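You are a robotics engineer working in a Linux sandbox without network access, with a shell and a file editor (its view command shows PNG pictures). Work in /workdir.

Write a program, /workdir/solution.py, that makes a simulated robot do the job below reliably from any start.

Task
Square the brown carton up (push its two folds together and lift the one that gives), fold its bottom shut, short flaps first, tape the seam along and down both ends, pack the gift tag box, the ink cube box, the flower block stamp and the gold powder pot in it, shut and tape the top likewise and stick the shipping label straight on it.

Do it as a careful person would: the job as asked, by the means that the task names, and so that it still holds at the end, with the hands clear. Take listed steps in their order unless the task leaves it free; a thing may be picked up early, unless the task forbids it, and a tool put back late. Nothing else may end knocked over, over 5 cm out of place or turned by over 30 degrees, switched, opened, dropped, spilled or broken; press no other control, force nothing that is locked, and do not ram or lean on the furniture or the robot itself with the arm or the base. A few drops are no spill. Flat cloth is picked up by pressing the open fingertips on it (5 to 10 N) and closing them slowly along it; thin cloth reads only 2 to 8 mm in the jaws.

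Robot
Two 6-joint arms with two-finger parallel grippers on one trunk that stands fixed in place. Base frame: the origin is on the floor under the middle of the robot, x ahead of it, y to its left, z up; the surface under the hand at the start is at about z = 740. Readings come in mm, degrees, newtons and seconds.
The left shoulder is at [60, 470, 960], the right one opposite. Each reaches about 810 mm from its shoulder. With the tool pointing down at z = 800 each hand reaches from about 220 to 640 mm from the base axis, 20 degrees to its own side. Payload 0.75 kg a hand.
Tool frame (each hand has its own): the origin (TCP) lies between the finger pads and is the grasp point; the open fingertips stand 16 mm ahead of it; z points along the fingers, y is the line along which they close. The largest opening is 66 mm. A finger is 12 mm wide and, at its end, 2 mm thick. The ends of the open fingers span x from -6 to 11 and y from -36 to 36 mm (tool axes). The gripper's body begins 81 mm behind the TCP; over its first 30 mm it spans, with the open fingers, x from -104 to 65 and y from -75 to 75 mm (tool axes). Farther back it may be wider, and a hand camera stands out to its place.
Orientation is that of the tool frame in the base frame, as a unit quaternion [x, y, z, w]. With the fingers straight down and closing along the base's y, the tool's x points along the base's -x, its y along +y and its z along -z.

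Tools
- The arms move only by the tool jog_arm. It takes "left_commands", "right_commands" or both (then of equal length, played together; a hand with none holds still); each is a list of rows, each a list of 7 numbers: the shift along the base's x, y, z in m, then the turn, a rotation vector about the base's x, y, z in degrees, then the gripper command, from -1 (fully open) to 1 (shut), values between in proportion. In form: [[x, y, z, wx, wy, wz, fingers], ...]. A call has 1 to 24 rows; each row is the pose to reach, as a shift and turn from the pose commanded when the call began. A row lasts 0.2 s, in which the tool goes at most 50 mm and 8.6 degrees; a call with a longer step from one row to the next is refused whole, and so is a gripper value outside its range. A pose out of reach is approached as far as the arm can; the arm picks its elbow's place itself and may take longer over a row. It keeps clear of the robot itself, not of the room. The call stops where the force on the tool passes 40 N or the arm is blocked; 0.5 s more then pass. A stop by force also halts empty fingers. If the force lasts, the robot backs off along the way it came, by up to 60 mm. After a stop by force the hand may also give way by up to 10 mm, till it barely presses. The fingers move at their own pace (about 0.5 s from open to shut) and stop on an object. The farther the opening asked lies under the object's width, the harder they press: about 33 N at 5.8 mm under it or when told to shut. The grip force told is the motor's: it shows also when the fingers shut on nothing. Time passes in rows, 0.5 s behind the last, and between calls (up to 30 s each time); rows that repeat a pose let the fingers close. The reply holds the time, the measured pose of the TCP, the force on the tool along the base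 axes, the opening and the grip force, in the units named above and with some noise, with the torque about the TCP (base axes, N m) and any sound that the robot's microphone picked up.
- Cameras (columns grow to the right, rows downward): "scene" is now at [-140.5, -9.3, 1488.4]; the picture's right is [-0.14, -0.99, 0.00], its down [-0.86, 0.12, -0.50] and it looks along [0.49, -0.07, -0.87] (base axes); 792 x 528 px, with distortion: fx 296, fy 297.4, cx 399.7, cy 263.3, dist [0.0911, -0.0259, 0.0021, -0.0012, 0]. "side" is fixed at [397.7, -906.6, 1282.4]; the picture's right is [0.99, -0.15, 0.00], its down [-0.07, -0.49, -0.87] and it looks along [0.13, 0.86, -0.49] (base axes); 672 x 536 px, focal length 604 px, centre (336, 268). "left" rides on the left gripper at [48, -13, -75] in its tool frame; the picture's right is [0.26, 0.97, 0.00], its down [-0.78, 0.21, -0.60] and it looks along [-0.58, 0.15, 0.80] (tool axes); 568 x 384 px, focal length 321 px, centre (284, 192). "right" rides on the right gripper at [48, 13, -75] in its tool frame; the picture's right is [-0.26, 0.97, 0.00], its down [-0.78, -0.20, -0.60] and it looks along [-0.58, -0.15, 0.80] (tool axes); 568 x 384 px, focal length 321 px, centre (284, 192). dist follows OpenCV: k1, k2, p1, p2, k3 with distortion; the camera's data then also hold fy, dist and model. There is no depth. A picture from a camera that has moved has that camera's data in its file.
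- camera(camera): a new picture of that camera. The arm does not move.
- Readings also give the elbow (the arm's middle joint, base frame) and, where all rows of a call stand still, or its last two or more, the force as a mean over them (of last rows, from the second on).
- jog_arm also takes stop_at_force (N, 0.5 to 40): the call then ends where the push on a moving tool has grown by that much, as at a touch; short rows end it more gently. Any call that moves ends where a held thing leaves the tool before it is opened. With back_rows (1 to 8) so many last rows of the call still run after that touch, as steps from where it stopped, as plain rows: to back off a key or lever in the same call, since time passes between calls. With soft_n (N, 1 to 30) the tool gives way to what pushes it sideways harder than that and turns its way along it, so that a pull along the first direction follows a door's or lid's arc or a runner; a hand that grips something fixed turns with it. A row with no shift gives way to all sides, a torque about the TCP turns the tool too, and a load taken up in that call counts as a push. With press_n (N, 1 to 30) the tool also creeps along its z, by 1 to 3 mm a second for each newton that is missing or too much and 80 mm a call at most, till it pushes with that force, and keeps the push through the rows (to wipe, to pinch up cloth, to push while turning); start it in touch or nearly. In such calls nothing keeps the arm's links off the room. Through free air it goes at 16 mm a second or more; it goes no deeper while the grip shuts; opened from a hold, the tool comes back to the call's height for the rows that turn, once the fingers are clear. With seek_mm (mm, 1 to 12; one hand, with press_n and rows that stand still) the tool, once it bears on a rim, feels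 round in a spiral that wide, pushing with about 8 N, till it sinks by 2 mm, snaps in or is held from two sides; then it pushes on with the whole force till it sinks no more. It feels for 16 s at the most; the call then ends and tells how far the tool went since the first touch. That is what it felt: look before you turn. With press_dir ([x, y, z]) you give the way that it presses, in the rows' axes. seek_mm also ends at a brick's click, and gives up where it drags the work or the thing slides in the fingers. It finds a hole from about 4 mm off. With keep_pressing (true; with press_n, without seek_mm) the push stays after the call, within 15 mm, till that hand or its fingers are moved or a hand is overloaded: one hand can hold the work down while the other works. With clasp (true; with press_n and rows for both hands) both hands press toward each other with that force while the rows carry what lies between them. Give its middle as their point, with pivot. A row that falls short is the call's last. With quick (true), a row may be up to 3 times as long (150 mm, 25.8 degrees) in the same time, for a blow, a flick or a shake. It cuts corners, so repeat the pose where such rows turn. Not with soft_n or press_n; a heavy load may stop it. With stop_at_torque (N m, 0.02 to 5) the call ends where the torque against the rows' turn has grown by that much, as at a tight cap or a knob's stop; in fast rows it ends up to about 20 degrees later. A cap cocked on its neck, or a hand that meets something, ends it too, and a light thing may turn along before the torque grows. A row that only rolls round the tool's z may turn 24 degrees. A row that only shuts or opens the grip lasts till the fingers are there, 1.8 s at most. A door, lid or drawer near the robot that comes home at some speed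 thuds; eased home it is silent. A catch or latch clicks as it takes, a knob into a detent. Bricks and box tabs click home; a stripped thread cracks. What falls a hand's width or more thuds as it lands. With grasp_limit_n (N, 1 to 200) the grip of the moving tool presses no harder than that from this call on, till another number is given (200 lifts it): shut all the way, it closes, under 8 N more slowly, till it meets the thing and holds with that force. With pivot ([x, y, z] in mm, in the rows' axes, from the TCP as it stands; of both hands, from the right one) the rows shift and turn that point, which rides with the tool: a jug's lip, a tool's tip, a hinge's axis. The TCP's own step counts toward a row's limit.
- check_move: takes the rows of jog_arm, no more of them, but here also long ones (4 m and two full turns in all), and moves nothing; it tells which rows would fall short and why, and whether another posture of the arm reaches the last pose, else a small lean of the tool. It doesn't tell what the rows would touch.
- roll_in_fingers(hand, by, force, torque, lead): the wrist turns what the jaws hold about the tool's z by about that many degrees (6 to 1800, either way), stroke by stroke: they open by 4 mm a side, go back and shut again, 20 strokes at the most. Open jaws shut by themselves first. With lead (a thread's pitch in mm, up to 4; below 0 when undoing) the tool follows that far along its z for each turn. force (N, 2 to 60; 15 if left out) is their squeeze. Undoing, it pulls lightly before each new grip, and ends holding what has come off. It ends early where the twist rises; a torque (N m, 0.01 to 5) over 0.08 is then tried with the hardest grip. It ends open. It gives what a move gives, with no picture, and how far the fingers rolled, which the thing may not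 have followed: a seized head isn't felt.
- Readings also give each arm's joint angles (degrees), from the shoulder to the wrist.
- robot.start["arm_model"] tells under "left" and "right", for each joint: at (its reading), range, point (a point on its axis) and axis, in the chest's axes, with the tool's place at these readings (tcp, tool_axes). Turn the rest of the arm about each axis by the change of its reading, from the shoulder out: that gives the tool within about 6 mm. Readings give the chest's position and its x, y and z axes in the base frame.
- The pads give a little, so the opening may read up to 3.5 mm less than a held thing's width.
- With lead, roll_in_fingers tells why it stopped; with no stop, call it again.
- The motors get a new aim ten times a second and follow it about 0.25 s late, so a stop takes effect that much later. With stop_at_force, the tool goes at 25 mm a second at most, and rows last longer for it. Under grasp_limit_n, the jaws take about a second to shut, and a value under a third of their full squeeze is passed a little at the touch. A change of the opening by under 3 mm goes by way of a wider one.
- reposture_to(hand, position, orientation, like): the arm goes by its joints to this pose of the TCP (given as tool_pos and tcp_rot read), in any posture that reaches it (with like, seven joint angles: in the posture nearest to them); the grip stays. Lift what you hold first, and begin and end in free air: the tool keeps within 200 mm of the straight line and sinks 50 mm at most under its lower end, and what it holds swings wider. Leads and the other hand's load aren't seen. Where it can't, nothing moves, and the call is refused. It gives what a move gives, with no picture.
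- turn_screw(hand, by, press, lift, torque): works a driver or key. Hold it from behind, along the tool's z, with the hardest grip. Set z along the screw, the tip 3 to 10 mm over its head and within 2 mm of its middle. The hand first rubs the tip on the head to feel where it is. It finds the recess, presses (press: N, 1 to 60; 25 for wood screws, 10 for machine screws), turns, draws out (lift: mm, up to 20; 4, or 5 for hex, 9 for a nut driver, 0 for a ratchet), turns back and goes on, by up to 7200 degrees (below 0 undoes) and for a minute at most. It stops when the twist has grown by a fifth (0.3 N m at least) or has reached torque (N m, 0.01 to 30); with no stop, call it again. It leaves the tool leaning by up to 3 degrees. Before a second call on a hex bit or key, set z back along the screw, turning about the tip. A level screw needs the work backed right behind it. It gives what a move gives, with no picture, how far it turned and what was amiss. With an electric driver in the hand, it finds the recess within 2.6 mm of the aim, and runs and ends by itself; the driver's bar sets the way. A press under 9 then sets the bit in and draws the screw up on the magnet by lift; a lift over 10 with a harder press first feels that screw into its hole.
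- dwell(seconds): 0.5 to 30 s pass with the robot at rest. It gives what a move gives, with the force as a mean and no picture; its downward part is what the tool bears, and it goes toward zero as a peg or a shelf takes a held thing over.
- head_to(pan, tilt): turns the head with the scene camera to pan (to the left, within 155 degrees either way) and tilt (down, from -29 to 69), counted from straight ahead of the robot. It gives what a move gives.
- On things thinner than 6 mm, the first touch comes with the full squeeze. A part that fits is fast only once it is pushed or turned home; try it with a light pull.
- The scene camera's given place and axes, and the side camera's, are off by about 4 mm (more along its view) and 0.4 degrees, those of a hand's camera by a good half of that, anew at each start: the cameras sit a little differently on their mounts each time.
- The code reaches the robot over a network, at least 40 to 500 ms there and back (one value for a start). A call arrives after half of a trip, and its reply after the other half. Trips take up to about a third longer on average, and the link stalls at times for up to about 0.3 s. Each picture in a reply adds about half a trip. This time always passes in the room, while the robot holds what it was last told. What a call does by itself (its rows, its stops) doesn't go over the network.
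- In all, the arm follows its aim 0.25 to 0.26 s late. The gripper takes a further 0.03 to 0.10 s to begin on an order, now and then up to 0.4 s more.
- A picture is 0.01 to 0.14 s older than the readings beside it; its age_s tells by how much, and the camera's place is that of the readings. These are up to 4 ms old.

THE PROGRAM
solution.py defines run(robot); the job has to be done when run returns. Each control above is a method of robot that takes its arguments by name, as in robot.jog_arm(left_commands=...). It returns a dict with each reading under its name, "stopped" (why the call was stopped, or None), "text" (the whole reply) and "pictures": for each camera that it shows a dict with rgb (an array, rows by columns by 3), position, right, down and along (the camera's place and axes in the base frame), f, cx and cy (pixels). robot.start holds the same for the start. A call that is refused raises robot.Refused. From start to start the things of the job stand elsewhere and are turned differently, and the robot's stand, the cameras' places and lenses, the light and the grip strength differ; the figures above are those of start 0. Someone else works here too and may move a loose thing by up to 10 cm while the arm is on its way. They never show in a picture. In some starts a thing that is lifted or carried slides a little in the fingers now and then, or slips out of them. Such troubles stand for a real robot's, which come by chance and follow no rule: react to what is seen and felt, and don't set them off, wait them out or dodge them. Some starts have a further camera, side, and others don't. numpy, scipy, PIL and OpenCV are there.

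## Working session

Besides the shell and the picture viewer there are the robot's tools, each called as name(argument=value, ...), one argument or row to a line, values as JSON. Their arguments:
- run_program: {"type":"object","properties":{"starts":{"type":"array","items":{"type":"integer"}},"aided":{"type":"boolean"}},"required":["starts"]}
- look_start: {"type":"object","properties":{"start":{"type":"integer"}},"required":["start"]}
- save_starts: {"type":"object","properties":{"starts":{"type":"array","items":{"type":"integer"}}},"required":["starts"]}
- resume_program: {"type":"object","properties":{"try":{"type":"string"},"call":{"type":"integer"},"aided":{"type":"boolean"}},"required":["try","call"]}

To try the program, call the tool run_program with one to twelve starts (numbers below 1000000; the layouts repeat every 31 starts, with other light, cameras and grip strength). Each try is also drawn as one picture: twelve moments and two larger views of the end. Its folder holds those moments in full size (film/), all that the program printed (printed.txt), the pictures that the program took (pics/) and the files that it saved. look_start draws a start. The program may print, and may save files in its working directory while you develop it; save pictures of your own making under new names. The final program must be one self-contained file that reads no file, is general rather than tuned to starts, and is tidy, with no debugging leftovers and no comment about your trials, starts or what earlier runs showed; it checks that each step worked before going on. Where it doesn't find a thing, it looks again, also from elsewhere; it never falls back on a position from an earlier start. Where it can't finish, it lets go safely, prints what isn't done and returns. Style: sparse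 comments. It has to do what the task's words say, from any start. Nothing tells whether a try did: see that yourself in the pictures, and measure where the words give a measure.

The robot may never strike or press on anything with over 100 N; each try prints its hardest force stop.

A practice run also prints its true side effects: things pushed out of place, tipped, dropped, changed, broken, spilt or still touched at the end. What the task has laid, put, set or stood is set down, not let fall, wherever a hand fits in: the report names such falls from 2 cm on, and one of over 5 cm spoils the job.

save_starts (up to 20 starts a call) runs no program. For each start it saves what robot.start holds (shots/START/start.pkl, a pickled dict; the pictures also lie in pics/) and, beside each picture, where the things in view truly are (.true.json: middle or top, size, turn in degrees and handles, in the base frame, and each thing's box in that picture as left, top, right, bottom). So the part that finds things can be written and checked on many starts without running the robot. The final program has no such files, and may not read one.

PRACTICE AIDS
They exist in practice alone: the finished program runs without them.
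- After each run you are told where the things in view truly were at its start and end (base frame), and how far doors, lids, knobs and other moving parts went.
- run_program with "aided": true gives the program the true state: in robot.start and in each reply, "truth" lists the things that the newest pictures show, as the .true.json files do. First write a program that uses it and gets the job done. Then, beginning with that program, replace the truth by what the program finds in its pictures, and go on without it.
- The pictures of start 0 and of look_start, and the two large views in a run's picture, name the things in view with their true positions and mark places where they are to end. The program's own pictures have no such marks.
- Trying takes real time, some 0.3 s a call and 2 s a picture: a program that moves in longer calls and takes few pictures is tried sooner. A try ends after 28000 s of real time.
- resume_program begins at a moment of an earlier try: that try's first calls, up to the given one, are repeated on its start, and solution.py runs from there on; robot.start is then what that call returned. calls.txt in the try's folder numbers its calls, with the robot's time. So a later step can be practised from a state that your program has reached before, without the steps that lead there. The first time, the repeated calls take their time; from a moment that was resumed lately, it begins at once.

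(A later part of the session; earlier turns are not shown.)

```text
truly, at the end (base frame, mm): brown carton middle [386.0, 119.0, 742.0], turned -25.0 degrees; gift tag box middle [545.0, 420.0, 763.0], turned -82.0 degrees; brown carton inside top [369.0, 83.0, 818.0], turned -25.0 degrees; ink cube box middle [475.0, 410.0, 761.0], turned -82.0 degrees; flower block stamp middle [618.0, 431.0, 761.0], turned -82.0 degrees; gold powder pot middle [689.0, 441.0, 768.0], turned -82.0 degrees; shipping label middle [421.0, -349.0, 815.0], turned -80.0 degrees; order board middle [582.0, 426.0, 744.0], turned -82.0 degrees; label feeder middle [447.0, -345.0, 777.0], turned -80.0 degrees; brown carton left top flap middle [393.0, 204.0, 748.0], turned to 0.0 degrees (shut 90.0, open 0.0); brown carton front top flap middle [422.0, 195.0, 742.0], turned to 0.0 degrees (shut 90.0, open 0.0); teal napkin middle [672.0, 604.0, 764.0], its own corners [[595.0, 673.0, 744.0], [587.0, 550.0, 769.0], [749.0, 547.0, 753.0], [760.0, 673.0, 773.0]], 31% lying open; teal tape gun middle [432.0, -177.0, 769.0], turned -7.0 degrees; brown carton back top flap middle [557.0, 130.0, 751.0], turned to 0.0 degrees (shut 90.0, open 0.0); brown carton left wall middle [359.0, 132.0, 748.0], turned to 2.0 degrees (shut 90.0, open 0.0); brown carton back wall middle [521.0, 55.0, 751.0], turned to 178.0 degrees (shut 90.0, open 0.0)
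truly, parts that move: brown carton left bottom flap turns from 90 (shut) to 0 (open) degrees: 0 at the start, 0 to 0 on the way, 0 at the end; brown carton front bottom flap turns from 90 (shut) to 0 (open) degrees: 0 at the start, 0 to 0 on the way, 0 at the end; brown carton left wall turns from 90 (shut) to 0 (open) degrees: 2 at the start, 2 to 2 on the way, 2 at the end; brown carton back bottom flap turns from 90 (shut) to 0 (open) degrees: 0 at the start, 0 to 0 on the way, 0 at the end; brown carton right bottom flap turns from 90 (shut) to 0 (open) degrees: -0 at the start, -0 to -0 on the way, -0 at the end; brown carton back wall turns from 90 (shut) to 0 (open) degrees: 178 at the start, 178 to 178 on the way, 178 at the end; brown carton left top flap turns from 90 (shut) to 0 (open) degrees: 0 at the start, 0 to 0 on the way, 0 at the end; brown carton front top flap turns from 90 (shut) to 0 (open) degrees: 0 at the start, 0 to 0 on the way, 0 at the end

start 26: the program ran to its end; ended at 9 s after 7 calls; force stops 0; side effects: none; picture: runs/058_start26/film.png
truly, at the start (base frame, mm): gift tag box middle [361.0, 436.0, 763.0], turned -160.0 degrees; brown carton inside top [301.0, 10.0, 818.0], turned -16.0 degrees; ink cube box middle [337.0, 502.0, 761.0], turned -160.0 degrees; flower block stamp middle [387.0, 367.0, 761.0], turned -160.0 degrees; gold powder pot middle [412.0, 299.0, 768.0], turned -160.0 degrees; shipping label middle [404.0, -452.0, 815.0], turned -111.0 degrees; brown carton left bottom flap middle [261.0, -20.0, 748.0], turned to 0.0 degrees (shut 90.0, open 0.0); brown carton front bottom flap middle [289.0, -32.0, 742.0], turned to 0.0 degrees (shut 90.0, open 0.0); brown carton left wall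 middle [283.0, 57.0, 748.0], turned to 2.0 degrees (shut 90.0, open 0.0); brown carton back bottom flap middle [433.0, -73.0, 751.0], turned to 0.0 degrees (shut 90.0, open 0.0); brown carton left top flap middle [305.0, 133.0, 748.0], turned to 0.0 degrees (shut 90.0, open 0.0); brown carton back wall middle [456.0, 7.0, 751.0], turned to 178.0 degrees (shut 90.0, open 0.0); brown carton front top flap middle [335.0, 129.0, 742.0], turned to 0.0 degrees (shut 90.0, open 0.0); brown carton right bottom flap middle [463.0, -78.0, 744.0], turned to -0.0 degrees (shut 90.0, open 0.0); order board middle [375.0, 401.0, 744.0], turned -160.0 degrees; brown carton back top flap middle [479.0, 88.0, 751.0], turned to 0.0 degrees (shut 90.0, open 0.0)
truly, at the end (base frame, mm): gift tag box middle [361.0, 436.0, 763.0], turned -160.0 degrees; brown carton inside top [301.0, 10.0, 818.0], turned -16.0 degrees; ink cube box middle [337.0, 502.0, 761.0], turned -160.0 degrees; flower block stamp middle [387.0, 367.0, 761.0], turned -160.0 degrees; gold powder pot middle [412.0, 299.0, 768.0], turned -160.0 degrees; shipping label middle [404.0, -452.0, 815.0], turned -111.0 degrees; label feeder middle [429.0, -461.0, 777.0], turned -111.0 degrees; order board middle [375.0, 401.0, 744.0], turned -160.0 degrees; teal tape gun middle [414.0, -270.0, 769.0], turned -10.0 degrees; teal napkin middle [622.0, 504.0, 764.0], its own corners [[545.0, 573.0, 744.0], [537.0, 450.0, 769.0], [699.0, 447.0, 753.0], [710.0, 573.0, 773.0]], 31% lying open; purple napkin middle [620.0, -585.0, 766.0], its own corners [[522.0, -517.0, 747.0], [578.0, -604.0, 793.0], [692.0, -642.0, 769.0], [675.0, -517.0, 754.0]], 29% lying open
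truly, parts that move: brown carton left bottom flap turns from 90 (shut) to 0 (open) degrees: 0 at the start, 0 to 0 on the way, 0 at the end; brown carton front bottom flap turns from 90 (shut) to 0 (open) degrees: 0 at the start, 0 to 0 on the way, 0 at the end; brown carton left wall turns from 90 (shut) to 0 (open) degrees: 2 at the start, 2 to 2 on the way, 2 at the end; brown carton back bottom flap turns from 90 (shut) to 0 (open) degrees: 0 at the start, 0 to 0 on the way, 0 at the end; brown carton left top flap turns from 90 (shut) to 0 (open) degrees: 0 at the start, 0 to 0 on the way, 0 at the end; brown carton back wall turns from 90 (shut) to 0 (open) degrees: 178 at the start, 178 to 178 on the way, 178 at the end; brown carton front top flap turns from 90 (shut) to 0 (open) degrees: 0 at the start, 0 to 0 on the way, 0 at the end; brown carton right bottom flap turns from 90 (shut) to 0 (open) degrees: -0 at the start, -0 to -0 on the way, -0 at the end

start 30: the program ran to its end; ended at 46 s after 37 calls; force stops 0; side effects: none; picture: runs/058_start30/film.png
truly, at the start (base frame, mm): gift tag box middle [386.0, 540.0, 763.0], turned 175.0 degrees; brown carton inside top [551.0, 197.0, 818.0], turned 178.0 degrees; ink cube box middle [393.0, 609.0, 761.0], turned 175.0 degrees; flower block stamp middle [380.0, 466.0, 761.0], turned 175.0 degrees; gold powder pot middle [373.0, 394.0, 768.0], turned 175.0 degrees; shipping label middle [395.0, -313.0, 815.0], turned -93.0 degrees; brown carton right top flap middle [368.0, 83.0, 744.0], turned to -0.0 degrees (shut 90.0, open 0.0); brown carton back top flap middle [398.0, 78.0, 751.0], turned to 0.0 degrees (shut 90.0, open 0.0); brown carton right wall middle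 [370.0, 162.0, 744.0], turned to 2.0 degrees (shut 90.0, open 0.0); order board middle [383.0, 502.0, 744.0], turned 175.0 degrees; brown carton back wall middle [400.0, 162.0, 751.0], turned to 178.0 degrees (shut 90.0, open 0.0); teal tape gun middle [446.0, -157.0, 769.0], turned -4.0 degrees; brown carton right bottom flap middle [372.0, 242.0, 744.0], turned to -0.0 degrees (shut 90.0, open 0.0); brown carton back bottom flap middle [403.0, 245.0, 751.0], turned to 0.0 degrees (shut 90.0, open 0.0); brown carton front top flap middle [548.0, 74.0, 742.0], turned to 0.0 degrees (shut 90.0, open 0.0); brown carton left top flap middle [578.0, 77.0, 748.0], turned to 0.0 degrees (shut 90.0, open 0.0)
truly, at the end (base frame, mm): gift tag box middle [386.0, 540.0, 763.0], turned 175.0 degrees; brown carton inside top [551.0, 197.0, 818.0], turned 178.0 degrees; ink cube box middle [393.0, 609.0, 761.0], turned 175.0 degrees; flower block stamp middle [380.0, 466.0, 761.0], turned 175.0 degrees; gold powder pot middle [373.0, 394.0, 768.0], turned 175.0 degrees; shipping label middle [395.0, -313.0, 815.0], turned -93.0 degrees; order board middle [383.0, 502.0, 744.0], turned 175.0 degrees; label feeder middle [421.0, -314.0, 777.0], turned -93.0 degrees; brown carton right bottom flap middle [372.0, 242.0, 744.0], turned to -0.0 degrees (shut 90.0, open 0.0); brown carton back bottom flap middle [403.0, 245.0, 751.0], turned to 0.0 degrees (shut 90.0, open 0.0); teal tape gun middle [446.0, -157.0, 769.0], turned -4.0 degrees; brown carton right wall middle [370.0, 162.0, 744.0], turned to 2.0 degrees (shut 90.0, open 0.0); brown carton back wall middle [400.0, 162.0, 751.0], turned to 178.0 degrees (shut 90.0, open 0.0); brown carton front bottom flap middle [552.0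, 241.0, 742.0], turned to 0.0 degrees (shut 90.0, open 0.0); brown carton left bottom flap middle [582.0, 236.0, 748.0], turned to 0.0 degrees (shut 90.0, open 0.0); teal napkin middle [672.0, 654.0, 764.0], its own corners [[595.0, 723.0, 744.0], [587.0, 600.0, 769.0], [749.0, 597.0, 753.0], [760.0, 723.0, 773.0]], 31% lying open
truly, parts that move: brown carton right top flap turns from 90 (shut) to 0 (open) degrees: -0 at the start, -0 to -0 on the way, -0 at the end; brown carton back top flap turns from 90 (shut) to 0 (open) degrees: 0 at the start, 0 to 0 on the way, 0 at the end; brown carton right wall turns from 90 (shut) to 0 (open) degrees: 2 at the start, 2 to 2 on the way, 2 at the end; brown carton back wall turns from 90 (shut) to 0 (open) degrees: 178 at the start, 178 to 178 on the way, 178 at the end; brown carton right bottom flap turns from 90 (shut) to 0 (open) degrees: -0 at the start, -0 to -0 on the way, -0 at the end; brown carton back bottom flap turns from 90 (shut) to 0 (open) degrees: 0 at the start, 0 to 0 on the way, 0 at the end; brown carton front top flap turns from 90 (shut) to 0 (open) degrees: 0 at the start, 0 to 0 on the way, 0 at the end; brown carton left top flap turns from 90 (shut) to 0 (open) degrees: 0 at the start, 0 to 0 on the way, 0 at the end
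```

```bash
cd /workdir; for d in $(ls -d runs/* | tail -12); do echo $d $(cut -c1-200 $d/log.txt); done
```

```text
runs/058_start0 [29 42s] cal 6 6 [ 0.3 -0.1 0.1 -1.1 -1.2 2.1] [ 0.9 0.2 -0.4 -1.3 -2. 0. ] [504.5 -33.5 740. ] 0.2561820715458671 [29 42s] CKPT cal real 67
runs/058_start11 [31 47s] cal 6 6 [ 2.2 0.3 -0.5 -5.9 -1. 0.8] [-0.8 -0.1 -0. 2.1 -0.8 -2.2] [452.6 14.6 740. ] -0.22043096322515207 [31 47s] CKPT cal real 75
runs/058_start14 [7 8s] CRASH Failed('the cutting mat was not found') ['run:1062', 'calibrate:665']
runs/058_start17 [29 48s] cal 6 6 [ 0.8 0.4 -0.5 -2.7 1.7 -1.4] [ 0.5 0.1 -0.1 -0.6 0.6 -0.1] [396.5 66.5 740. ] 0.09145595476834564 [29 48s] CKPT cal real 73 [30 48s] CRASH KeyError('teal tape gun') ['run:1064']
runs/058_start2 [22 34s] CRASH Failed('the left arm could not be calibrated') ['run:1062', 'calibrate:674']
runs/058_start20 [33 47s] cal 6 5 [-0.8 -0.1 -0.1 2.8 0.1 -0.2] [ 1.1 0.4 -0.4 -3. -0.1 -0.8] [500.6 63.4 740. ] 0.14911180342570304 [33 47s] CKPT cal real 72 [34 47s] CRASH KeyError('teal tape gun') ['run:1064']
runs/058_start25 [35 62s] cal 6 6 [ 1.1 0.4 -0.6 -1.9 -0.9 -0.7] [-0.5 -0.1 -0.4 1. 0.4 -1.8] [452.5 62. 740. ] -0.42007714526820983 [35 62s] CKPT cal real 94
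runs/058_start26 [7 8s] CRASH Failed('the cutting mat was not found') ['run:1062', 'calibrate:665']
runs/058_start3 [31 48s] cal 6 6 [ 0.1 0.1 -0.4 0. -1.5 4.1] [ 0.2 0.4 -0.9 -0.4 -1.7 -0.8] [407.3 14.6 740. ] 0.2517845437531401 [31 48s] CKPT cal real 75
runs/058_start30 [29 41s] cal 6 6 [ 0.6 0.2 -0.3 -1.1 -0.4 0.8] [ 0.2 -0. 0. -0.7 -0.6 -1.9] [450.5 113.2 740. ] -0.17392749483114342 [29 41s] CKPT cal real 65
runs/058_start5 [31 61s] cal 6 6 [-1.4 -0.4 0.6 3.1 0.1 -1. ] [-0.7 -0.4 0. 3. -0.4 -2.8] [398.4 65.7 740. ] 0.19696625348406613 [31 61s] CKPT cal real 88 [32 61s] CRASH KeyError('teal tape gun') ['run:1064']
runs/058_start8 [29 42s] cal 6 6 [-0.2 0.2 -0.4 1.1 0.2 1.3] [-0.4 0.1 -0.2 0.9 0.7 -2. ] [450.3 113.5 740. ] -0.14588599311451902 [29 42s] CKPT cal real 65
```

```bash
cd /workdir && ls && wc -l src/*.py dev/*.py && cat src/a_core.py
```

```text
build.py
dev
last.sh
mont.py
pics
runs
shots
solution.py
src
start0
v
   412 src/a_core.py
   265 src/b_view.py
   163 src/c_space.py
    35 src/d_carton.py
   183 dev/devtools.py
    28 dev/dry.py
    22 dev/e1.py
    15 dev/e10.py
    19 dev/e11.py
    25 dev/e12.py
    25 dev/e2.py
    12 dev/e3.py
    13 dev/e4.py
    19 dev/e5.py
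    19 dev/e6.py
    20 dev/e7.py
    27 dev/e8.py
    13 dev/e9.py
    19 dev/f1.py
    20 dev/f10.py
    14 dev/f11.py
    23 dev/f12.py
    10 dev/f13.py
    22 dev/f14.py
    17 dev/f15.py
    21 dev/f16.py
     7 dev/f17.py
    13 dev/f18.py
    11 dev/f19.py
    15 dev/f2.py
    26 dev/f20.py
     9 dev/f21.py
    20 dev/f22.py
    15 dev/f23.py
    34 dev/f24.py
    18 dev/f25.py
    20 dev/f26.py
    18 dev/f27.py
    26 dev/f28.py
    46 dev/f29.py
     7 dev/f3.py
    34 dev/f30.py
    14 dev/f4.py
    15 dev/f5.py
    18 dev/f6.py
    23 dev/f7.py
    15 dev/f8.py
    12 dev/f9.py
    24 dev/fit1.py
    27 dev/fit2.py
    26 dev/fit3.py
    30 dev/fit4.py
     9 dev/g1.py
    23 dev/geo.py
    32 dev/k1.py
    15 dev/k2.py
    17 dev/k3.py
    25 dev/k4.py
    40 dev/k5.py
    18 dev/k6.py
    40 dev/kin.py
    14 dev/lay.py
    34 dev/lib0.py
    44 dev/lib1.py
    78 dev/matfit.py
     8 dev/off.py
     4 dev/off2.py
    20 dev/ov.py
  2405 total
import copy

import cv2
import numpy as np
from scipy.spatial.distance import cdist
from scipy.spatial.transform import Rotation

TABLE = 740.0
HANDS = ("left", "right")
SIDE = {"left": -1, "right": 1}
OPEN, SHUT = -1.0, 1.0
EX, EY, EZ = np.eye(3)


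class Failed(Exception):
    """A step could not be done."""


# ---------------------------------------------------------------- geometry

def vec(*v):
    return np.array(v, float)


def unit(v):
    return np.asarray(v, float) / np.linalg.norm(v)


def wrap(a, period=360.0):
    return (a + period / 2) % period - period / 2


def cos(a):
    return np.cos(np.radians(a))


def sin(a):
    return np.sin(np.radians(a))


def heading(v):
    return np.degrees(np.arctan2(v[1], v[0]))


def rx(a):
    c, s = cos(a), sin(a)
    return np.array([[1, 0, 0], [0, c, -s], [0, s, c]])


def ry(a):
    c, s = cos(a), sin(a)
    return np.array([[c, 0, s], [0, 1, 0], [-s, 0, c]])


def rz(a):
    c, s = cos(a), sin(a)
    return np.array([[c, -s, 0], [s, c, 0], [0, 0, 1]])


def turn(v):
    return cv2.Rodrigues(np.radians(np.asarray(v, float)))[0]


def turn_of(R):
    return Rotation.from_matrix(R).as_rotvec(degrees=True)


def frame(z, y):
    """Tool axes with the fingers along z, closing as nearly as possible along y."""
    z = unit(z)
    y = unit(np.asarray(y, float) - z * np.dot(y, z))
    return np.column_stack([np.cross(y, z), y, z])


FLANGE = np.array([[0, 0, 1.0], [0, 1, 0], [-1, 0, 0]])


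def aim(yaw, pitch=90.0, roll=0.0):
    """Tool axes that point towards yaw and down by pitch; at roll 0 the jaws close level."""
    return rz(yaw) @ ry(pitch) @ rx(roll) @ FLANGE


class Pose:
    """A rigid frame."""

    def __init__(self, p, R):
        self.p, self.R = np.asarray(p, float), np.asarray(R, float)

    def __call__(self, *local):
        return np.asarray(local[0] if len(local) == 1 else local, float) @ self.R.T + self.p

    def __matmul__(self, other):
        return Pose(self(other.p), self.R @ other.R)

    def __add__(self, shift):
        return Pose(self.p + shift, self.R)

    def __sub__(self, shift):
        return Pose(self.p - shift, self.R)

    def inv(self):
        return Pose(-self.p @ self.R, self.R.T)

    def local(self, P):
        return (np.asarray(P, float) - self.p) @ self.R

    def ahead(self, d):
        return Pose(self.p + self.R[:, 2] * d, self.R)

    def turned(self, R, about):
        return Pose(about + R @ (self.p - about), R @ self.R)

    def towards(self, other, t):
        return Pose(self.p + (other.p - self.p) * t, turn(turn_of(other.R @ self.R.T) * t) @ self.R)

    def apart(self, other):
        return np.linalg.norm(other.p - self.p), np.linalg.norm(turn_of(other.R @ self.R.T))

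    @property
    def yaw(self):
        return heading(self.R[:, 0])


def gauss_newton(residual, x, steps=6, robust=None, h=1e-3):
    """Least squares; robust gives a Cauchy scale per residual. Returns x, residuals, covariance."""
    x = np.array(x, float)
    for step in range(steps):
        e = residual(x)
        J = np.stack([(residual(x + d * h) - e) / h for d in np.eye(len(x))], 1)
        w = np.ones(len(e)) if robust is None else 1 / (1 + (e / (robust * (3 if step < steps // 3 else 1))) ** 2)
        H = J.T @ (J * w[:, None]) + 1e-9 * np.eye(len(x))
        x -= np.linalg.solve(H, J.T @ (w * e))
    return x, residual(x), np.linalg.inv(H)


# ---------------------------------------------------------------- arms

SHOULDER = {"left": vec(60, 470, 960), "right": vec(60, -470, 960)}
UPPER_ARM, FOREARM, HAND = vec(59.55, 0, 300), 300.0, 200.0
Q_LOW, Q_HIGH = vec(-175, -104, 2, -175, -105, -175), vec(175, 70, 178, 175, 126, 175)
SAG = vec(0, 0.16, 0.09, 0.2, 0.4, 0.5)
FLEX = vec(0, 0, 0.02, 0.2, 0.1, 0.1)
FRICTION = vec(0.13, 0.52, 0.5, 0.2, 0.22, 0.3)
LOAD_FRICTION = vec(0, 0.076, 0, 0, 0, 0)
COMPLIANCE = vec(0.34, 0.2, 0.14, 0.7, 0.4, 0.6)
TIP = vec(2.5, 0, 16)
NOTHING = np.zeros(3)


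def chain(hand, q):
    """The tool's pose, the joints' axes and a point on each axis."""
    s, base = SIDE[hand], SHOULDER[hand]
    R0 = rz(s * q[0])
    elbow = base + R0 @ ry(q[1]) @ UPPER_ARM
    R2 = R0 @ ry(q[1] + q[2] - 90)
    wrist = elbow + R2[:, 0] * FOREARM
    R3 = R2 @ rx(s * q[3])
    R4 = R3 @ ry(q[4])
    axes = np.array([s * EZ, R0[:, 1], R0[:, 1], s * R2[:, 0], R3[:, 1], s * R4[:, 0]])
    points = np.array([base, base, elbow, wrist, wrist, wrist])
    return Pose(wrist + R4[:, 0] * HAND, R4 @ rx(s * q[5]) @ FLANGE), axes, points


def forward(hand, q):
    return chain(hand, q)[0]


def postures(hand, pose):
    """Both joint solutions for a pose (wrist bent down, bent up); none if it is too far."""
    s = SIDE[hand]
    w = pose.p - pose.R[:, 2] * HAND - SHOULDER[hand]
    upper, offset = np.linalg.norm(UPPER_ARM), np.degrees(np.arctan2(UPPER_ARM[0], UPPER_ARM[2]))
    c = (w @ w - upper ** 2 - FOREARM ** 2) / (2 * upper * FOREARM)
    if abs(c) > 1:
        return []
    bend = np.degrees(np.arccos(c))
    q1 = heading([w[2], np.hypot(w[0], w[1])]) - heading([upper + FOREARM * c, FOREARM * sin(bend)]) - offset
    q2 = bend + offset
    M = (rz(heading(w)) @ ry(q1 + q2 - 90)).T @ pose.R @ FLANGE.T
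    q3, q5 = heading([-M[2, 0], M[1, 0]]), heading([M[0, 2], M[0, 1]])
    q4 = np.degrees(np.arccos(np.clip(M[0, 0], -1, 1)))
    return [vec(s * heading(w), q1, q2, s * wrap(q3 + k), q4 * (-1 if k else 1), s * wrap(q5 + k)) for k in (0, 180)]


def room(q):
    """Degrees left to the nearest joint limit."""
    return min((q - Q_LOW).min(), (Q_HIGH - q).min())


def inverse(hand, pose, near=None):
    found = postures(hand, pose)
    if near is None:
        found = found[:1]
    if not found:
        return None
    q = found[0] if near is None else min(found, key=lambda q: np.abs(q - near).sum())
    return q if room(q) > 0 else None


def weight_torque(hand, q, load=None):
    """Gravity's torque on each joint; load is (kg, point in the tool frame)."""
    tool, axes, points = chain(hand, q)
    base, elbow, wrist = points[0], points[2], points[3]
    masses = [(0.8, (base + 2 * elbow) / 3, 2), (0.4, 0.6 * elbow + 0.4 * wrist, 3),
              (0.4, 0.2 * elbow + 0.8 * wrist, 4), (0.9, tool(0, 0, -110), 6), (0.15, tool(-80, 0, -100), 6)]
    if load:
        masses.append((load[0], tool(load[1]), 6))
    torque = np.zeros(6)
    for kg, place, joints in masses:
        d = place - points[:joints]
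        torque[:joints] += kg * 0.00981 * (d[:, 0] * axes[:joints, 1] - d[:, 1] * axes[:joints, 0])
    return torque


class Arm:
    """One arm's calibration, and the commands that make up for its sag and friction."""

    def __init__(self, hand, reading):
        self.hand = hand
        self.offset = np.zeros(6)
        self.mount = Pose(np.zeros(3), np.eye(3))
        self.load = self.cargo = None
        self.grip, self.push, self.contact = OPEN, NOTHING, TIP
        self.way = np.zeros(6)
        self.trim = np.zeros(6)
        self.update(reading)
        self.command = self.read
        self.goal = self.q

    def update(self, reading):
        h = self.hand
        self.read = Pose(reading[h + "_tool_pos"], Rotation.from_quat(reading[h + "_tcp_rot"]).as_matrix())
        coarse = np.array(reading[h + "_joint angles"], float)[[0, 1, 3, 4, 5, 6]]
        self.q_read = coarse
        self.width = reading[h + "_gripper_width"]
        self.force = np.array(reading[h + "_contact_force"], float)

    @property
    def q(self):
        return self.q_read + self.offset + FLEX * weight_torque(self.hand, self.q_read, self.load)

    @property
    def pose(self):
        """Where the tool truly is."""
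        fine = forward(self.hand, self.q_read).inv() @ self.read
        return forward(self.hand, self.q) @ fine

    @property
    def target(self):
        """Where the tool was last meant to go."""
        return forward(self.hand, self.goal)

    def motor_angles(self, q, way, push=NOTHING):
        g = weight_torque(self.hand, q, self.load)
        tool, axes, points = chain(self.hand, q)
        effort = (axes * np.cross(tool(self.contact) - points, push)).sum(1) / 1000
        return (q - self.offset - (SAG + FLEX) * g + way * (FRICTION + LOAD_FRICTION * np.abs(g))
                + COMPLIANCE * effort + self.trim)

    def halted(self):
        """After a stop the robot commands the pose that keeps the arm where it is."""
        self.goal, self.way, self.trim, self.push = self.q, np.zeros(6), np.zeros(6), NOTHING
        self.command = forward(self.hand, self.motor_angles(self.q, self.way))

    def plan(self, track):
        """The command poses and friction directions for a run of (true joint angles, grip, push)."""
        way, before, out = self.way, self.goal, []
        for q, _, push in track:
            way = np.clip(way + (q - before) / 0.08, -1, 1)
            out.append((forward(self.hand, self.motor_angles(q, way, push)), way))
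            before = q
        return out


class Rig:
    """The robot in true coordinates."""

    def __init__(self, robot):
        self.robot = robot
        self.arms = {h: Arm(h, robot.start) for h in HANDS}
        self.head = Pose(np.zeros(3), np.eye(3))
        self.mat = None
        self.things = {}

    def __getitem__(self, hand):
        return self.arms[hand]

    def call(self, name, **args):
        reply = getattr(self.robot, name)(**args)
        if "left_tool_pos" in reply:
            for arm in self.arms.values():
                arm.update(reply)
        return reply

    def look(self, name):
        view = View(self.call("camera", camera=name)["pictures"][name])
        view.name = name
        if name == "scene":
            view.pose = view.pose @ self.head
        else:
            arm = self[name]
            view.on_tool = arm.read.inv() @ view.pose
            view.pose = arm.pose @ view.on_tool @ arm.mount
        return view

    def move(self, *stops, speed=25.0, spin=6.0, hold=1, by_joints=False, **options):
        """Straight moves through stops, each {hand: pose or (pose, grip, push)}; mm and degrees a row."""
        hands = [h for h in HANDS if any(h in stop for stop in stops)]
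        tracks = {h: [(self[h].goal, self[h].grip, self[h].push)] for h in hands}
        for stop in stops:
            legs, rows = {}, 1
            for h in hands:
                q, grip, push = tracks[h][-1]
                given = stop[h] if isinstance(stop.get(h), tuple) else (stop.get(h),)
                pose, new_grip, new_push = (given + (None, None))[:3]
                if new_push is None:
                    new_push = push if pose is None else NOTHING
                start = forward(h, q)
                legs[h] = (start, q, pose or start, grip if new_grip is None else new_grip, push, new_push)
                far, angle = start.apart(legs[h][2])
                rows = max(rows, far / speed, angle / spin, np.linalg.norm(new_push - push) / 6)
                if by_joints:
                    rows = max(rows, np.abs(self.solve(h, legs[h][2], q) - q).max() / spin)
            rows = int(np.ceil(rows - 1e-3))
            for h, (start, q0, end, grip, push, new_push) in legs.items():
                for t in np.arange(1, rows + 1) / rows:
                    if by_joints:
                        q = q0 + (self.solve(h, end, q0) - q0) * t
                    else:
                        q = self.solve(h, start.towards(end, t), tracks[h][-1][0])
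                    tracks[h].append((q, grip, push + (new_push - push) * t))
        return self.play({h: track[1:] for h, track in tracks.items()}, hold, **options)

    @staticmethod
    def solve(hand, pose, near):
        q = inverse(hand, pose, near)
        if q is None:
            raise Failed(f"the {hand} arm does not reach {np.round(pose.p)}")
        return q

    def play(self, tracks, hold, **options):
        """Sends rows of (true joint angles, grip, push). Returns why the robot stopped, if it did."""
        plans = {h: self[h].plan(track) for h, track in tracks.items()}
        rows, before = [], {h: self[h].command for h in tracks}
        for i in range(len(next(iter(tracks.values())))):
            steps = [before[h].apart(plans[h][i][0]) for h in tracks]
            parts = int(max(max(far / 49, angle / 8.4) for far, angle in steps)) + 1
            for t in np.arange(1, parts + 1) / parts:
                rows.append({h: (before[h].towards(plans[h][i][0], t), plans[h][i][1], *tracks[h][i]) for h in tracks})
            before = {h: plans[h][i][0] for h in tracks}
        rows += rows[-1:] * hold
        while rows:
            count = 0
            while count < min(24, len(rows)) and all(self[h].command.apart(rows[count][h][0])[1] < 170 for h in tracks):
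                count += 1
            batch, rows = rows[:count], rows[count:]
            commands = {}
            for h in tracks:
                origin = self[h].command
                commands[h + "_commands"] = [
                    [*map(float, (row[h][0].p - origin.p) / 1000), *map(float, turn_of(row[h][0].R @ origin.R.T)),
                     float(row[h][3])] for row in batch]
            reply = self.call("jog_arm", **commands, **options)
            for h in tracks:
                arm = self[h]
                arm.command, arm.way, arm.goal, arm.grip, arm.push = batch[-1][h]
            if reply["stopped"]:
                for arm in self.arms.values():
                    arm.halted()
                return reply["stopped"]
        return None

    def go(self, hand, *poses, grip=None, push=None, **options):
        return self.move(*[{hand: (pose, grip, push)} for pose in poses], **options)

    def jaws(self, hand, grip, rows=3, **options):
        return self.move({hand: (None, grip)}, hold=rows, **options)

    def settle(self, *hands, within=2.0, tries=2):
        """In free air, takes out what is left between where the hands are and where they should be."""
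        for _ in range(tries):
            off = [h for h in hands if self[h].pose.apart(self[h].target)[0] > within]
            if not off:
                break
            for h in off:
                arm = self[h]
                error = arm.goal - arm.q
                back = (error * arm.way < 0) & (np.abs(error) > 0.15)
                arm.trim = np.clip(arm.trim + 0.7 * error, -2.5, 2.5)
                arm.way = np.where(back, 0.7 * np.sign(error), arm.way)
            self.play({h: [(self[h].goal, self[h].grip, NOTHING)] for h in off}, 1)

    def swing(self, hand, pose, near=None):
        """Goes by the joints, in free air."""
        arm = self[hand]
        q = self.solve(hand, pose, near)
        arm.trim, arm.push = np.zeros(6), NOTHING
        way = np.clip(q - arm.q, -1, 1)
        motors = arm.motor_angles(q, way)
        command = forward(hand, motors)
        reply = self.call("reposture_to", hand=hand, position=list(map(float, command.p)),
                          orientation=list(map(float, Rotation.from_matrix(command.R).as_quat())),
                          like=list(map(float, np.insert(motors, 2, 0))))
        arm.command, arm.goal, arm.way = command, q, way
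        return reply["stopped"]


def opening(mm):
    """The gripper command for an opening."""
    return float(np.clip(1 - mm / 33.0, -1, 1))
```

```bash
cd /workdir && cat src/b_view.py
```

```text
# ---------------------------------------------------------------- pictures

class View:
    """A picture with its camera."""

    def __init__(self, picture):
        self.rgb = np.asarray(picture["rgb"])
        u, _, v = np.linalg.svd(np.column_stack([picture["right"], picture["down"], picture["along"]]))
        self.pose = Pose(picture["position"], u @ v)
        self.focal = vec(picture["f"], picture.get("fy", picture["f"]))
        self.centre = vec(picture["cx"], picture["cy"]) - 0.5
        self.lens = np.array(picture.get("dist", np.zeros(5)), float)
        self.smooth = cv2.GaussianBlur(self.rgb.astype(np.float32), (0, 0), 0.7)
        r, g, _ = cv2.split(self.smooth)
        self.green = (g - r) / (g + r + 12)

    def project(self, P):
        q = self.pose.local(P)
        depth = np.maximum(q[..., 2], 1e-3)
        x, y = np.clip(q[..., 0] / depth, -1.8, 1.8), np.clip(q[..., 1] / depth, -1.8, 1.8)
        k1, k2, p1, p2, k3 = self.lens
        r = x * x + y * y
        gain = 1 + r * (k1 + r * (k2 + r * k3))
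        bent = [x * gain + 2 * p1 * x * y + p2 * (r + 2 * x * x), y * gain + p1 * (r + 2 * y * y) + 2 * p2 * x * y]
        return np.stack(bent, -1) * self.focal + self.centre

    def local_rays(self, uv):
        uv = np.asarray(uv, float)
        if not uv.size:
            return np.zeros((0, 3))
        flat = cv2.undistortPoints(((uv - self.centre) / self.focal).reshape(-1, 1, 2), np.eye(3), self.lens)
        return np.concatenate([flat.reshape(uv.shape), np.ones(uv.shape[:-1] + (1,))], -1)

    def hit(self, uv, z):
        """Where the pixels' rays meet the height z."""
        d = self.local_rays(uv) @ self.pose.R.T
        return self.pose.p + d * ((z - self.pose.p[2]) / d[..., 2])[..., None]

    def sample(self, image, P):
        """The image's values at a 2-D array of points; NaN outside."""
        uv = self.project(P).astype(np.float32)
        return cv2.remap(image, uv[..., 0], uv[..., 1], cv2.INTER_LINEAR, borderValue=(np.nan,) * 3)


def grid(plane, xs, ys):
    X, Y = np.meshgrid(xs, ys, indexing="ij")
    return plane(np.stack([X, Y, np.zeros_like(X)], -1))


def blobs(mask, least):
    """The pixel lists (row, column) of the mask's regions, largest first."""
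    count, labels, stats, _ = cv2.connectedComponentsWithStats(mask.astype(np.uint8), connectivity=4)
    order = sorted(range(1, count), key=lambda i: -stats[i, cv2.CC_STAT_AREA])
    return [np.argwhere(labels == i) for i in order if stats[i, cv2.CC_STAT_AREA] >= least]


def disc(size):
    return cv2.getStructuringElement(cv2.MORPH_ELLIPSE, (size, size))


# ---------------------------------------------------------------- calibration on the cutting mat

MAT = vec(180, 220)


def mat_marks(kind):
    """Points on the mat's rim or grid lines, and the lines' normals."""
    points, normals = [], []
    for axis in (0, 1):
        across, along = np.eye(3)[axis], np.eye(3)[1 - axis]
        if kind == "rim":
            places, step = (-MAT[axis], MAT[axis]), 4.0
        else:
            pitch = 50 if kind == "heavy" else 10
            places, step = [c for c in range(10 - int(MAT[axis]), int(MAT[axis]), 10) if c % pitch == 0], 10.0
        for c in places:
            for t in np.arange(15 - MAT[1 - axis], MAT[1 - axis] - 14, step):
                points.append(across * c + along * t)
                normals.append(across * (np.sign(c) if kind == "rim" else 1))
    return np.array(points), np.array(normals)


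MAT_MARKS = {kind: mat_marks(kind) for kind in ("rim", "heavy", "thin")}


def find_marks(view, kind, reach):
    """With the view's pose in the mat's frame: rays to the marks found, their lines and pixels per mm."""
    P, N = MAT_MARKS[kind]
    uv = view.project(P)
    seen = (view.pose.local(P)[:, 2] > 30) & (uv > -40).all(1) & (uv < np.add(view.rgb.shape[1::-1], 40)).all(1)
    if not seen.any():
        return np.zeros((0, 3)), np.zeros((0, 3)), np.zeros((0, 3)), np.zeros(0)
    P, N = P[seen], N[seen]
    T = np.cross(N, EZ)
    half, step = max(3, round(3 * view.pose.p[2] / view.focal[0])), 0.5 if reach > 5 else 0.25
    t, k = np.arange(-reach - half, reach + half + 0.01, step), int(half / step)
    X = P[:, None] + N[:, None] * t[None, :, None]
    green = view.sample(view.green, X)
    if kind == "rim":
        total = np.cumsum(np.clip(np.nan_to_num(green) / 0.1, -1, 1), 1)
        score = (2 * total[:, k:-k] - total[:, :-2 * k] - total[:, 2 * k:]) / (2 * k)
        found = score.max(1) > 0.55
        slope = np.nan_to_num(np.gradient(view.sample(view.smooth[..., 0] - view.smooth[..., 1], X), axis=1))
        weight = np.clip(slope[:, k:-k], 0, None) ** 2
    else:
        light = np.log(1 + sum(view.sample(view.smooth[..., 1], X + T[:, None] * s) for s in (-2.5, 0, 2.5)))
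        score = np.nan_to_num(light[:, k:-k] - np.maximum(light[:, :-2 * k], light[:, 2 * k:]), nan=-1)
        score[~((green[:, :-2 * k] > 0.06) & (green[:, 2 * k:] > 0.06))] = -1
        found = score.max(1) > (0.12 if kind == "heavy" else 0.035)
        weight = np.clip(score - 0.5 * score.max(1, keepdims=True), 0, None)
    weight = weight * (np.abs(np.arange(score.shape[1]) - score.argmax(1)[:, None]) <= 0.7 * k)
    Q = P + N * ((weight * t[k:-k]).sum(1) / (weight.sum(1) + 1e-9))[:, None]
    uv = view.project(Q)
    a, b = view.project(Q + T) - uv, view.project(Q + N) - uv
    scale = np.abs(a[:, 0] * b[:, 1] - a[:, 1] * b[:, 0]) / (np.linalg.norm(a, axis=1) + 1e-9)
    if kind == "thin":
        found &= scale > 0.6
    return view.local_rays(uv[found]), P[found], N[found], scale[found]


def mark_errors(camera, marks):
    rays, P, N, scale = marks
    d = rays @ camera.R.T
    return ((camera.p - d * (camera.p[2] / d[:, 2])[:, None] - P) * N).sum(1) * scale


def nudge(x):
    return Pose(x[:3], turn(x[3:6]))


def register(view, mat, stages):
    """Aligns a picture with the mat, coarse to fine. Returns the marks and the camera in the mat's frame."""
    view = copy.copy(view)
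    view.pose = start = mat.inv() @ view.pose
    x = np.zeros(6)
    for kinds, tolerance, (mm, degrees) in stages:
        marks = [np.concatenate(part) for part in zip(*[find_marks(view, *kind) for kind in kinds])]
        if len(marks[0]) < 30:
            return None
        x, e, _ = gauss_newton(lambda x: np.r_[mark_errors(start @ nudge(x), marks), x[:3] / mm, x[3:] / degrees],
                               x, 8, np.r_[np.full(len(marks[0]), tolerance), np.full(6, 1e3)])
        view.pose = start @ nudge(x)
    good = np.abs(e[:-6]) < 0.6
    if good.sum() < 100 or np.median(np.abs(e[:-6])) > 0.25:
        return None
    return [part[good] for part in marks], view.pose


SCENE_STAGES = [([("rim", 25)], 3, (1, 0.2)), ([("rim", 10)], 1, (2, 0.3)), ([("rim", 5)], 0.5, (8, 0.8))]
HAND_STAGES = [([("rim", 35)], 4, (0.7, 0.2)), ([("rim", 12)], 1.5, (0.7, 0.2)),
               ([("rim", 8), ("heavy", 8)], 1.5, (10, 3)), ([("rim", 5), ("heavy", 5)], 1.5, (10, 3)),
               ([("rim", 3), ("thin", 3)], 0.5, (30, 10)), ([("rim", 3), ("thin", 2)], 0.5, (30, 10))]


def find_mat(view):
    """The mat's frame: the place where a green rectangle of its size has the best rim."""
    xs, ys = np.arange(100, 850, 4.0), np.arange(-500, 600, 4.0)
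    green = np.clip(np.nan_to_num(view.sample(view.green, grid(Pose(EZ * TABLE, np.eye(3)), xs, ys))) / 0.1, -1, 1)
    X, Y = np.meshgrid(np.arange(-260, 261, 4.0), np.arange(-280, 281, 4.0), indexing="ij")
    best = (0, None)
    for yaw in np.arange(-12, 12.1, 1.5):
        out = np.maximum(np.abs(X * cos(yaw) + Y * sin(yaw)) - MAT[0], np.abs(Y * cos(yaw) - X * sin(yaw)) - MAT[1])
        kernel = (-np.sign(out) * (np.abs(out) < 16)).astype(np.float32)
        score = cv2.filter2D(green, -1, kernel / np.abs(kernel).sum(), borderType=cv2.BORDER_CONSTANT)
        i, j = np.unravel_index(score.argmax(), score.shape)
        if score[i, j] > best[0]:
            best = (score[i, j], Pose((xs[i], ys[j], TABLE), rz(yaw)))
    return best[1] if best[0] > 0.4 else None


class Calibration:
    """Joint offsets, camera mounts and the mat's place, fitted to all pictures of the mat at once."""

    SPREAD = np.r_[10, 10, 1.5, np.tile(np.r_[[1.5] * 6, [2.0] * 3, [0.25] * 3], 2), 3, 3, 5, [0.4] * 3]

    def __init__(self, rig, scene, mat):
        self.rig, self.scene, self.mat = rig, scene.pose, mat
        self.shots, self.x = [], np.zeros(len(self.SPREAD))

    def add(self, view):
        found = register(view, self.rig.mat, SCENE_STAGES if view.name == "scene" else HAND_STAGES)
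        if found is None:
            return False
        marks, camera = found
        _, _, covariance = gauss_newton(lambda x: mark_errors(camera @ nudge(x), marks) / 0.5, np.zeros(6), 1)
        floor = np.diag(np.r_[[0.3] * 3, [0.08] * 3] ** 2) * (0.05 if view.name == "scene" else 1)
        shot = {"name": view.name, "camera": camera, "weight": np.linalg.cholesky(np.linalg.inv(covariance + floor)).T}
        if view.name != "scene":
            arm = self.rig[view.name]
            shot["q"] = arm.q - arm.offset
            shot["on_tool"] = forward(view.name, arm.q_read).inv() @ arm.read @ view.on_tool
        self.shots.append(shot)
        self.fit()
        return True

    def unpack(self, x):
        arms = {h: (x[3 + 12 * i:9 + 12 * i], nudge(x[9 + 12 * i:])) for i, h in enumerate(HANDS)}
        return Pose(self.mat.p + vec(x[0], x[1], 0), rz(x[2]) @ self.mat.R), arms, nudge(x[27:])

    def errors(self, x):
        mat, arms, head = self.unpack(x)
        out = []
        for shot in self.shots:
            name = shot["name"]
            if name == "scene":
                camera = self.scene @ head
            else:
                camera = forward(name, shot["q"] + arms[name][0]) @ shot["on_tool"] @ arms[name][1]
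            miss = (mat @ shot["camera"]).inv() @ camera
            out.append(shot["weight"] @ np.r_[miss.p, np.degrees(cv2.Rodrigues(miss.R)[0].ravel())])
        return np.array(out)

    def fit(self):
        robust = np.r_[np.full(6 * len(self.shots), 3.0), np.full(len(self.x), 1e3)]
        self.x = gauss_newton(lambda x: np.r_[self.errors(x).ravel(), x / self.SPREAD], self.x, 3, robust)[0]
        self.rig.mat, arms, self.rig.head = self.unpack(self.x)
        for h in HANDS:
            self.rig[h].offset, self.rig[h].mount = arms[h]

    def count(self, name):
        fits = np.linalg.norm(self.errors(self.x), axis=1) < 8
        return sum(ok and shot["name"] == name for ok, shot in zip(fits, self.shots))


def rest_pose(hand):
    return Pose((330, -SIDE[hand] * 520, 1060), aim(0))


def survey_pose(hand, spot, yaw, pitch, roll, distance):
    """The tool pose whose camera sees spot between the fingers; angles as for the right hand."""
    s = SIDE[hand]
    R = aim(s * yaw, pitch, s * roll)
    return Pose(spot - R @ (unit([-0.4, -0.1 * s, 0.9]) * distance + vec(48, 13 * s, -75)), R)


SURVEY = [((-130, -170), 20, 95, 0, 330), ((-130, -170), 50, 80, 100, 300), ((130, -170), 30, 80, -90, 310),
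          ((-110, 150), 65, 55, 150, 330), ((130, -170), 80, 30, 160, 300), ((-130, -170), 100, 55, 80, 280),
          ((-130, -170), 0, 60, -110, 290), ((130, 150), 45, 60, 0, 380), ((130, -170), 40, 75, 20, 300),
          ((-130, -170), 60, 60, -150, 300)]


def calibrate(rig):
    rig.move({h: rest_pose(h) for h in HANDS}, speed=45)
    for pan, tilt in ((2, 50), (-10, 45), (15, 55)):
        rig.call("head_to", pan=pan, tilt=tilt)
        scene = rig.look("scene")
        rig.mat = find_mat(scene)
        if rig.mat is not None:
            fit = Calibration(rig, scene, rig.mat)
            if fit.add(scene):
                break
    else:
        raise Failed("the cutting mat was not found")
    for hand in HANDS:
        for (x, y), *angles in SURVEY:
            pose = survey_pose(hand, rig.mat(x, SIDE[hand] * y, 0), *angles)
            if fit.count(hand) < 6 and inverse(hand, pose) is not None:
                rig.swing(hand, pose)
                fit.add(rig.look(hand))
        rig.swing(hand, rest_pose(hand))
        if fit.count(hand) < 3:
            raise Failed(f"the {hand} arm could not be calibrated")
    return fit
```

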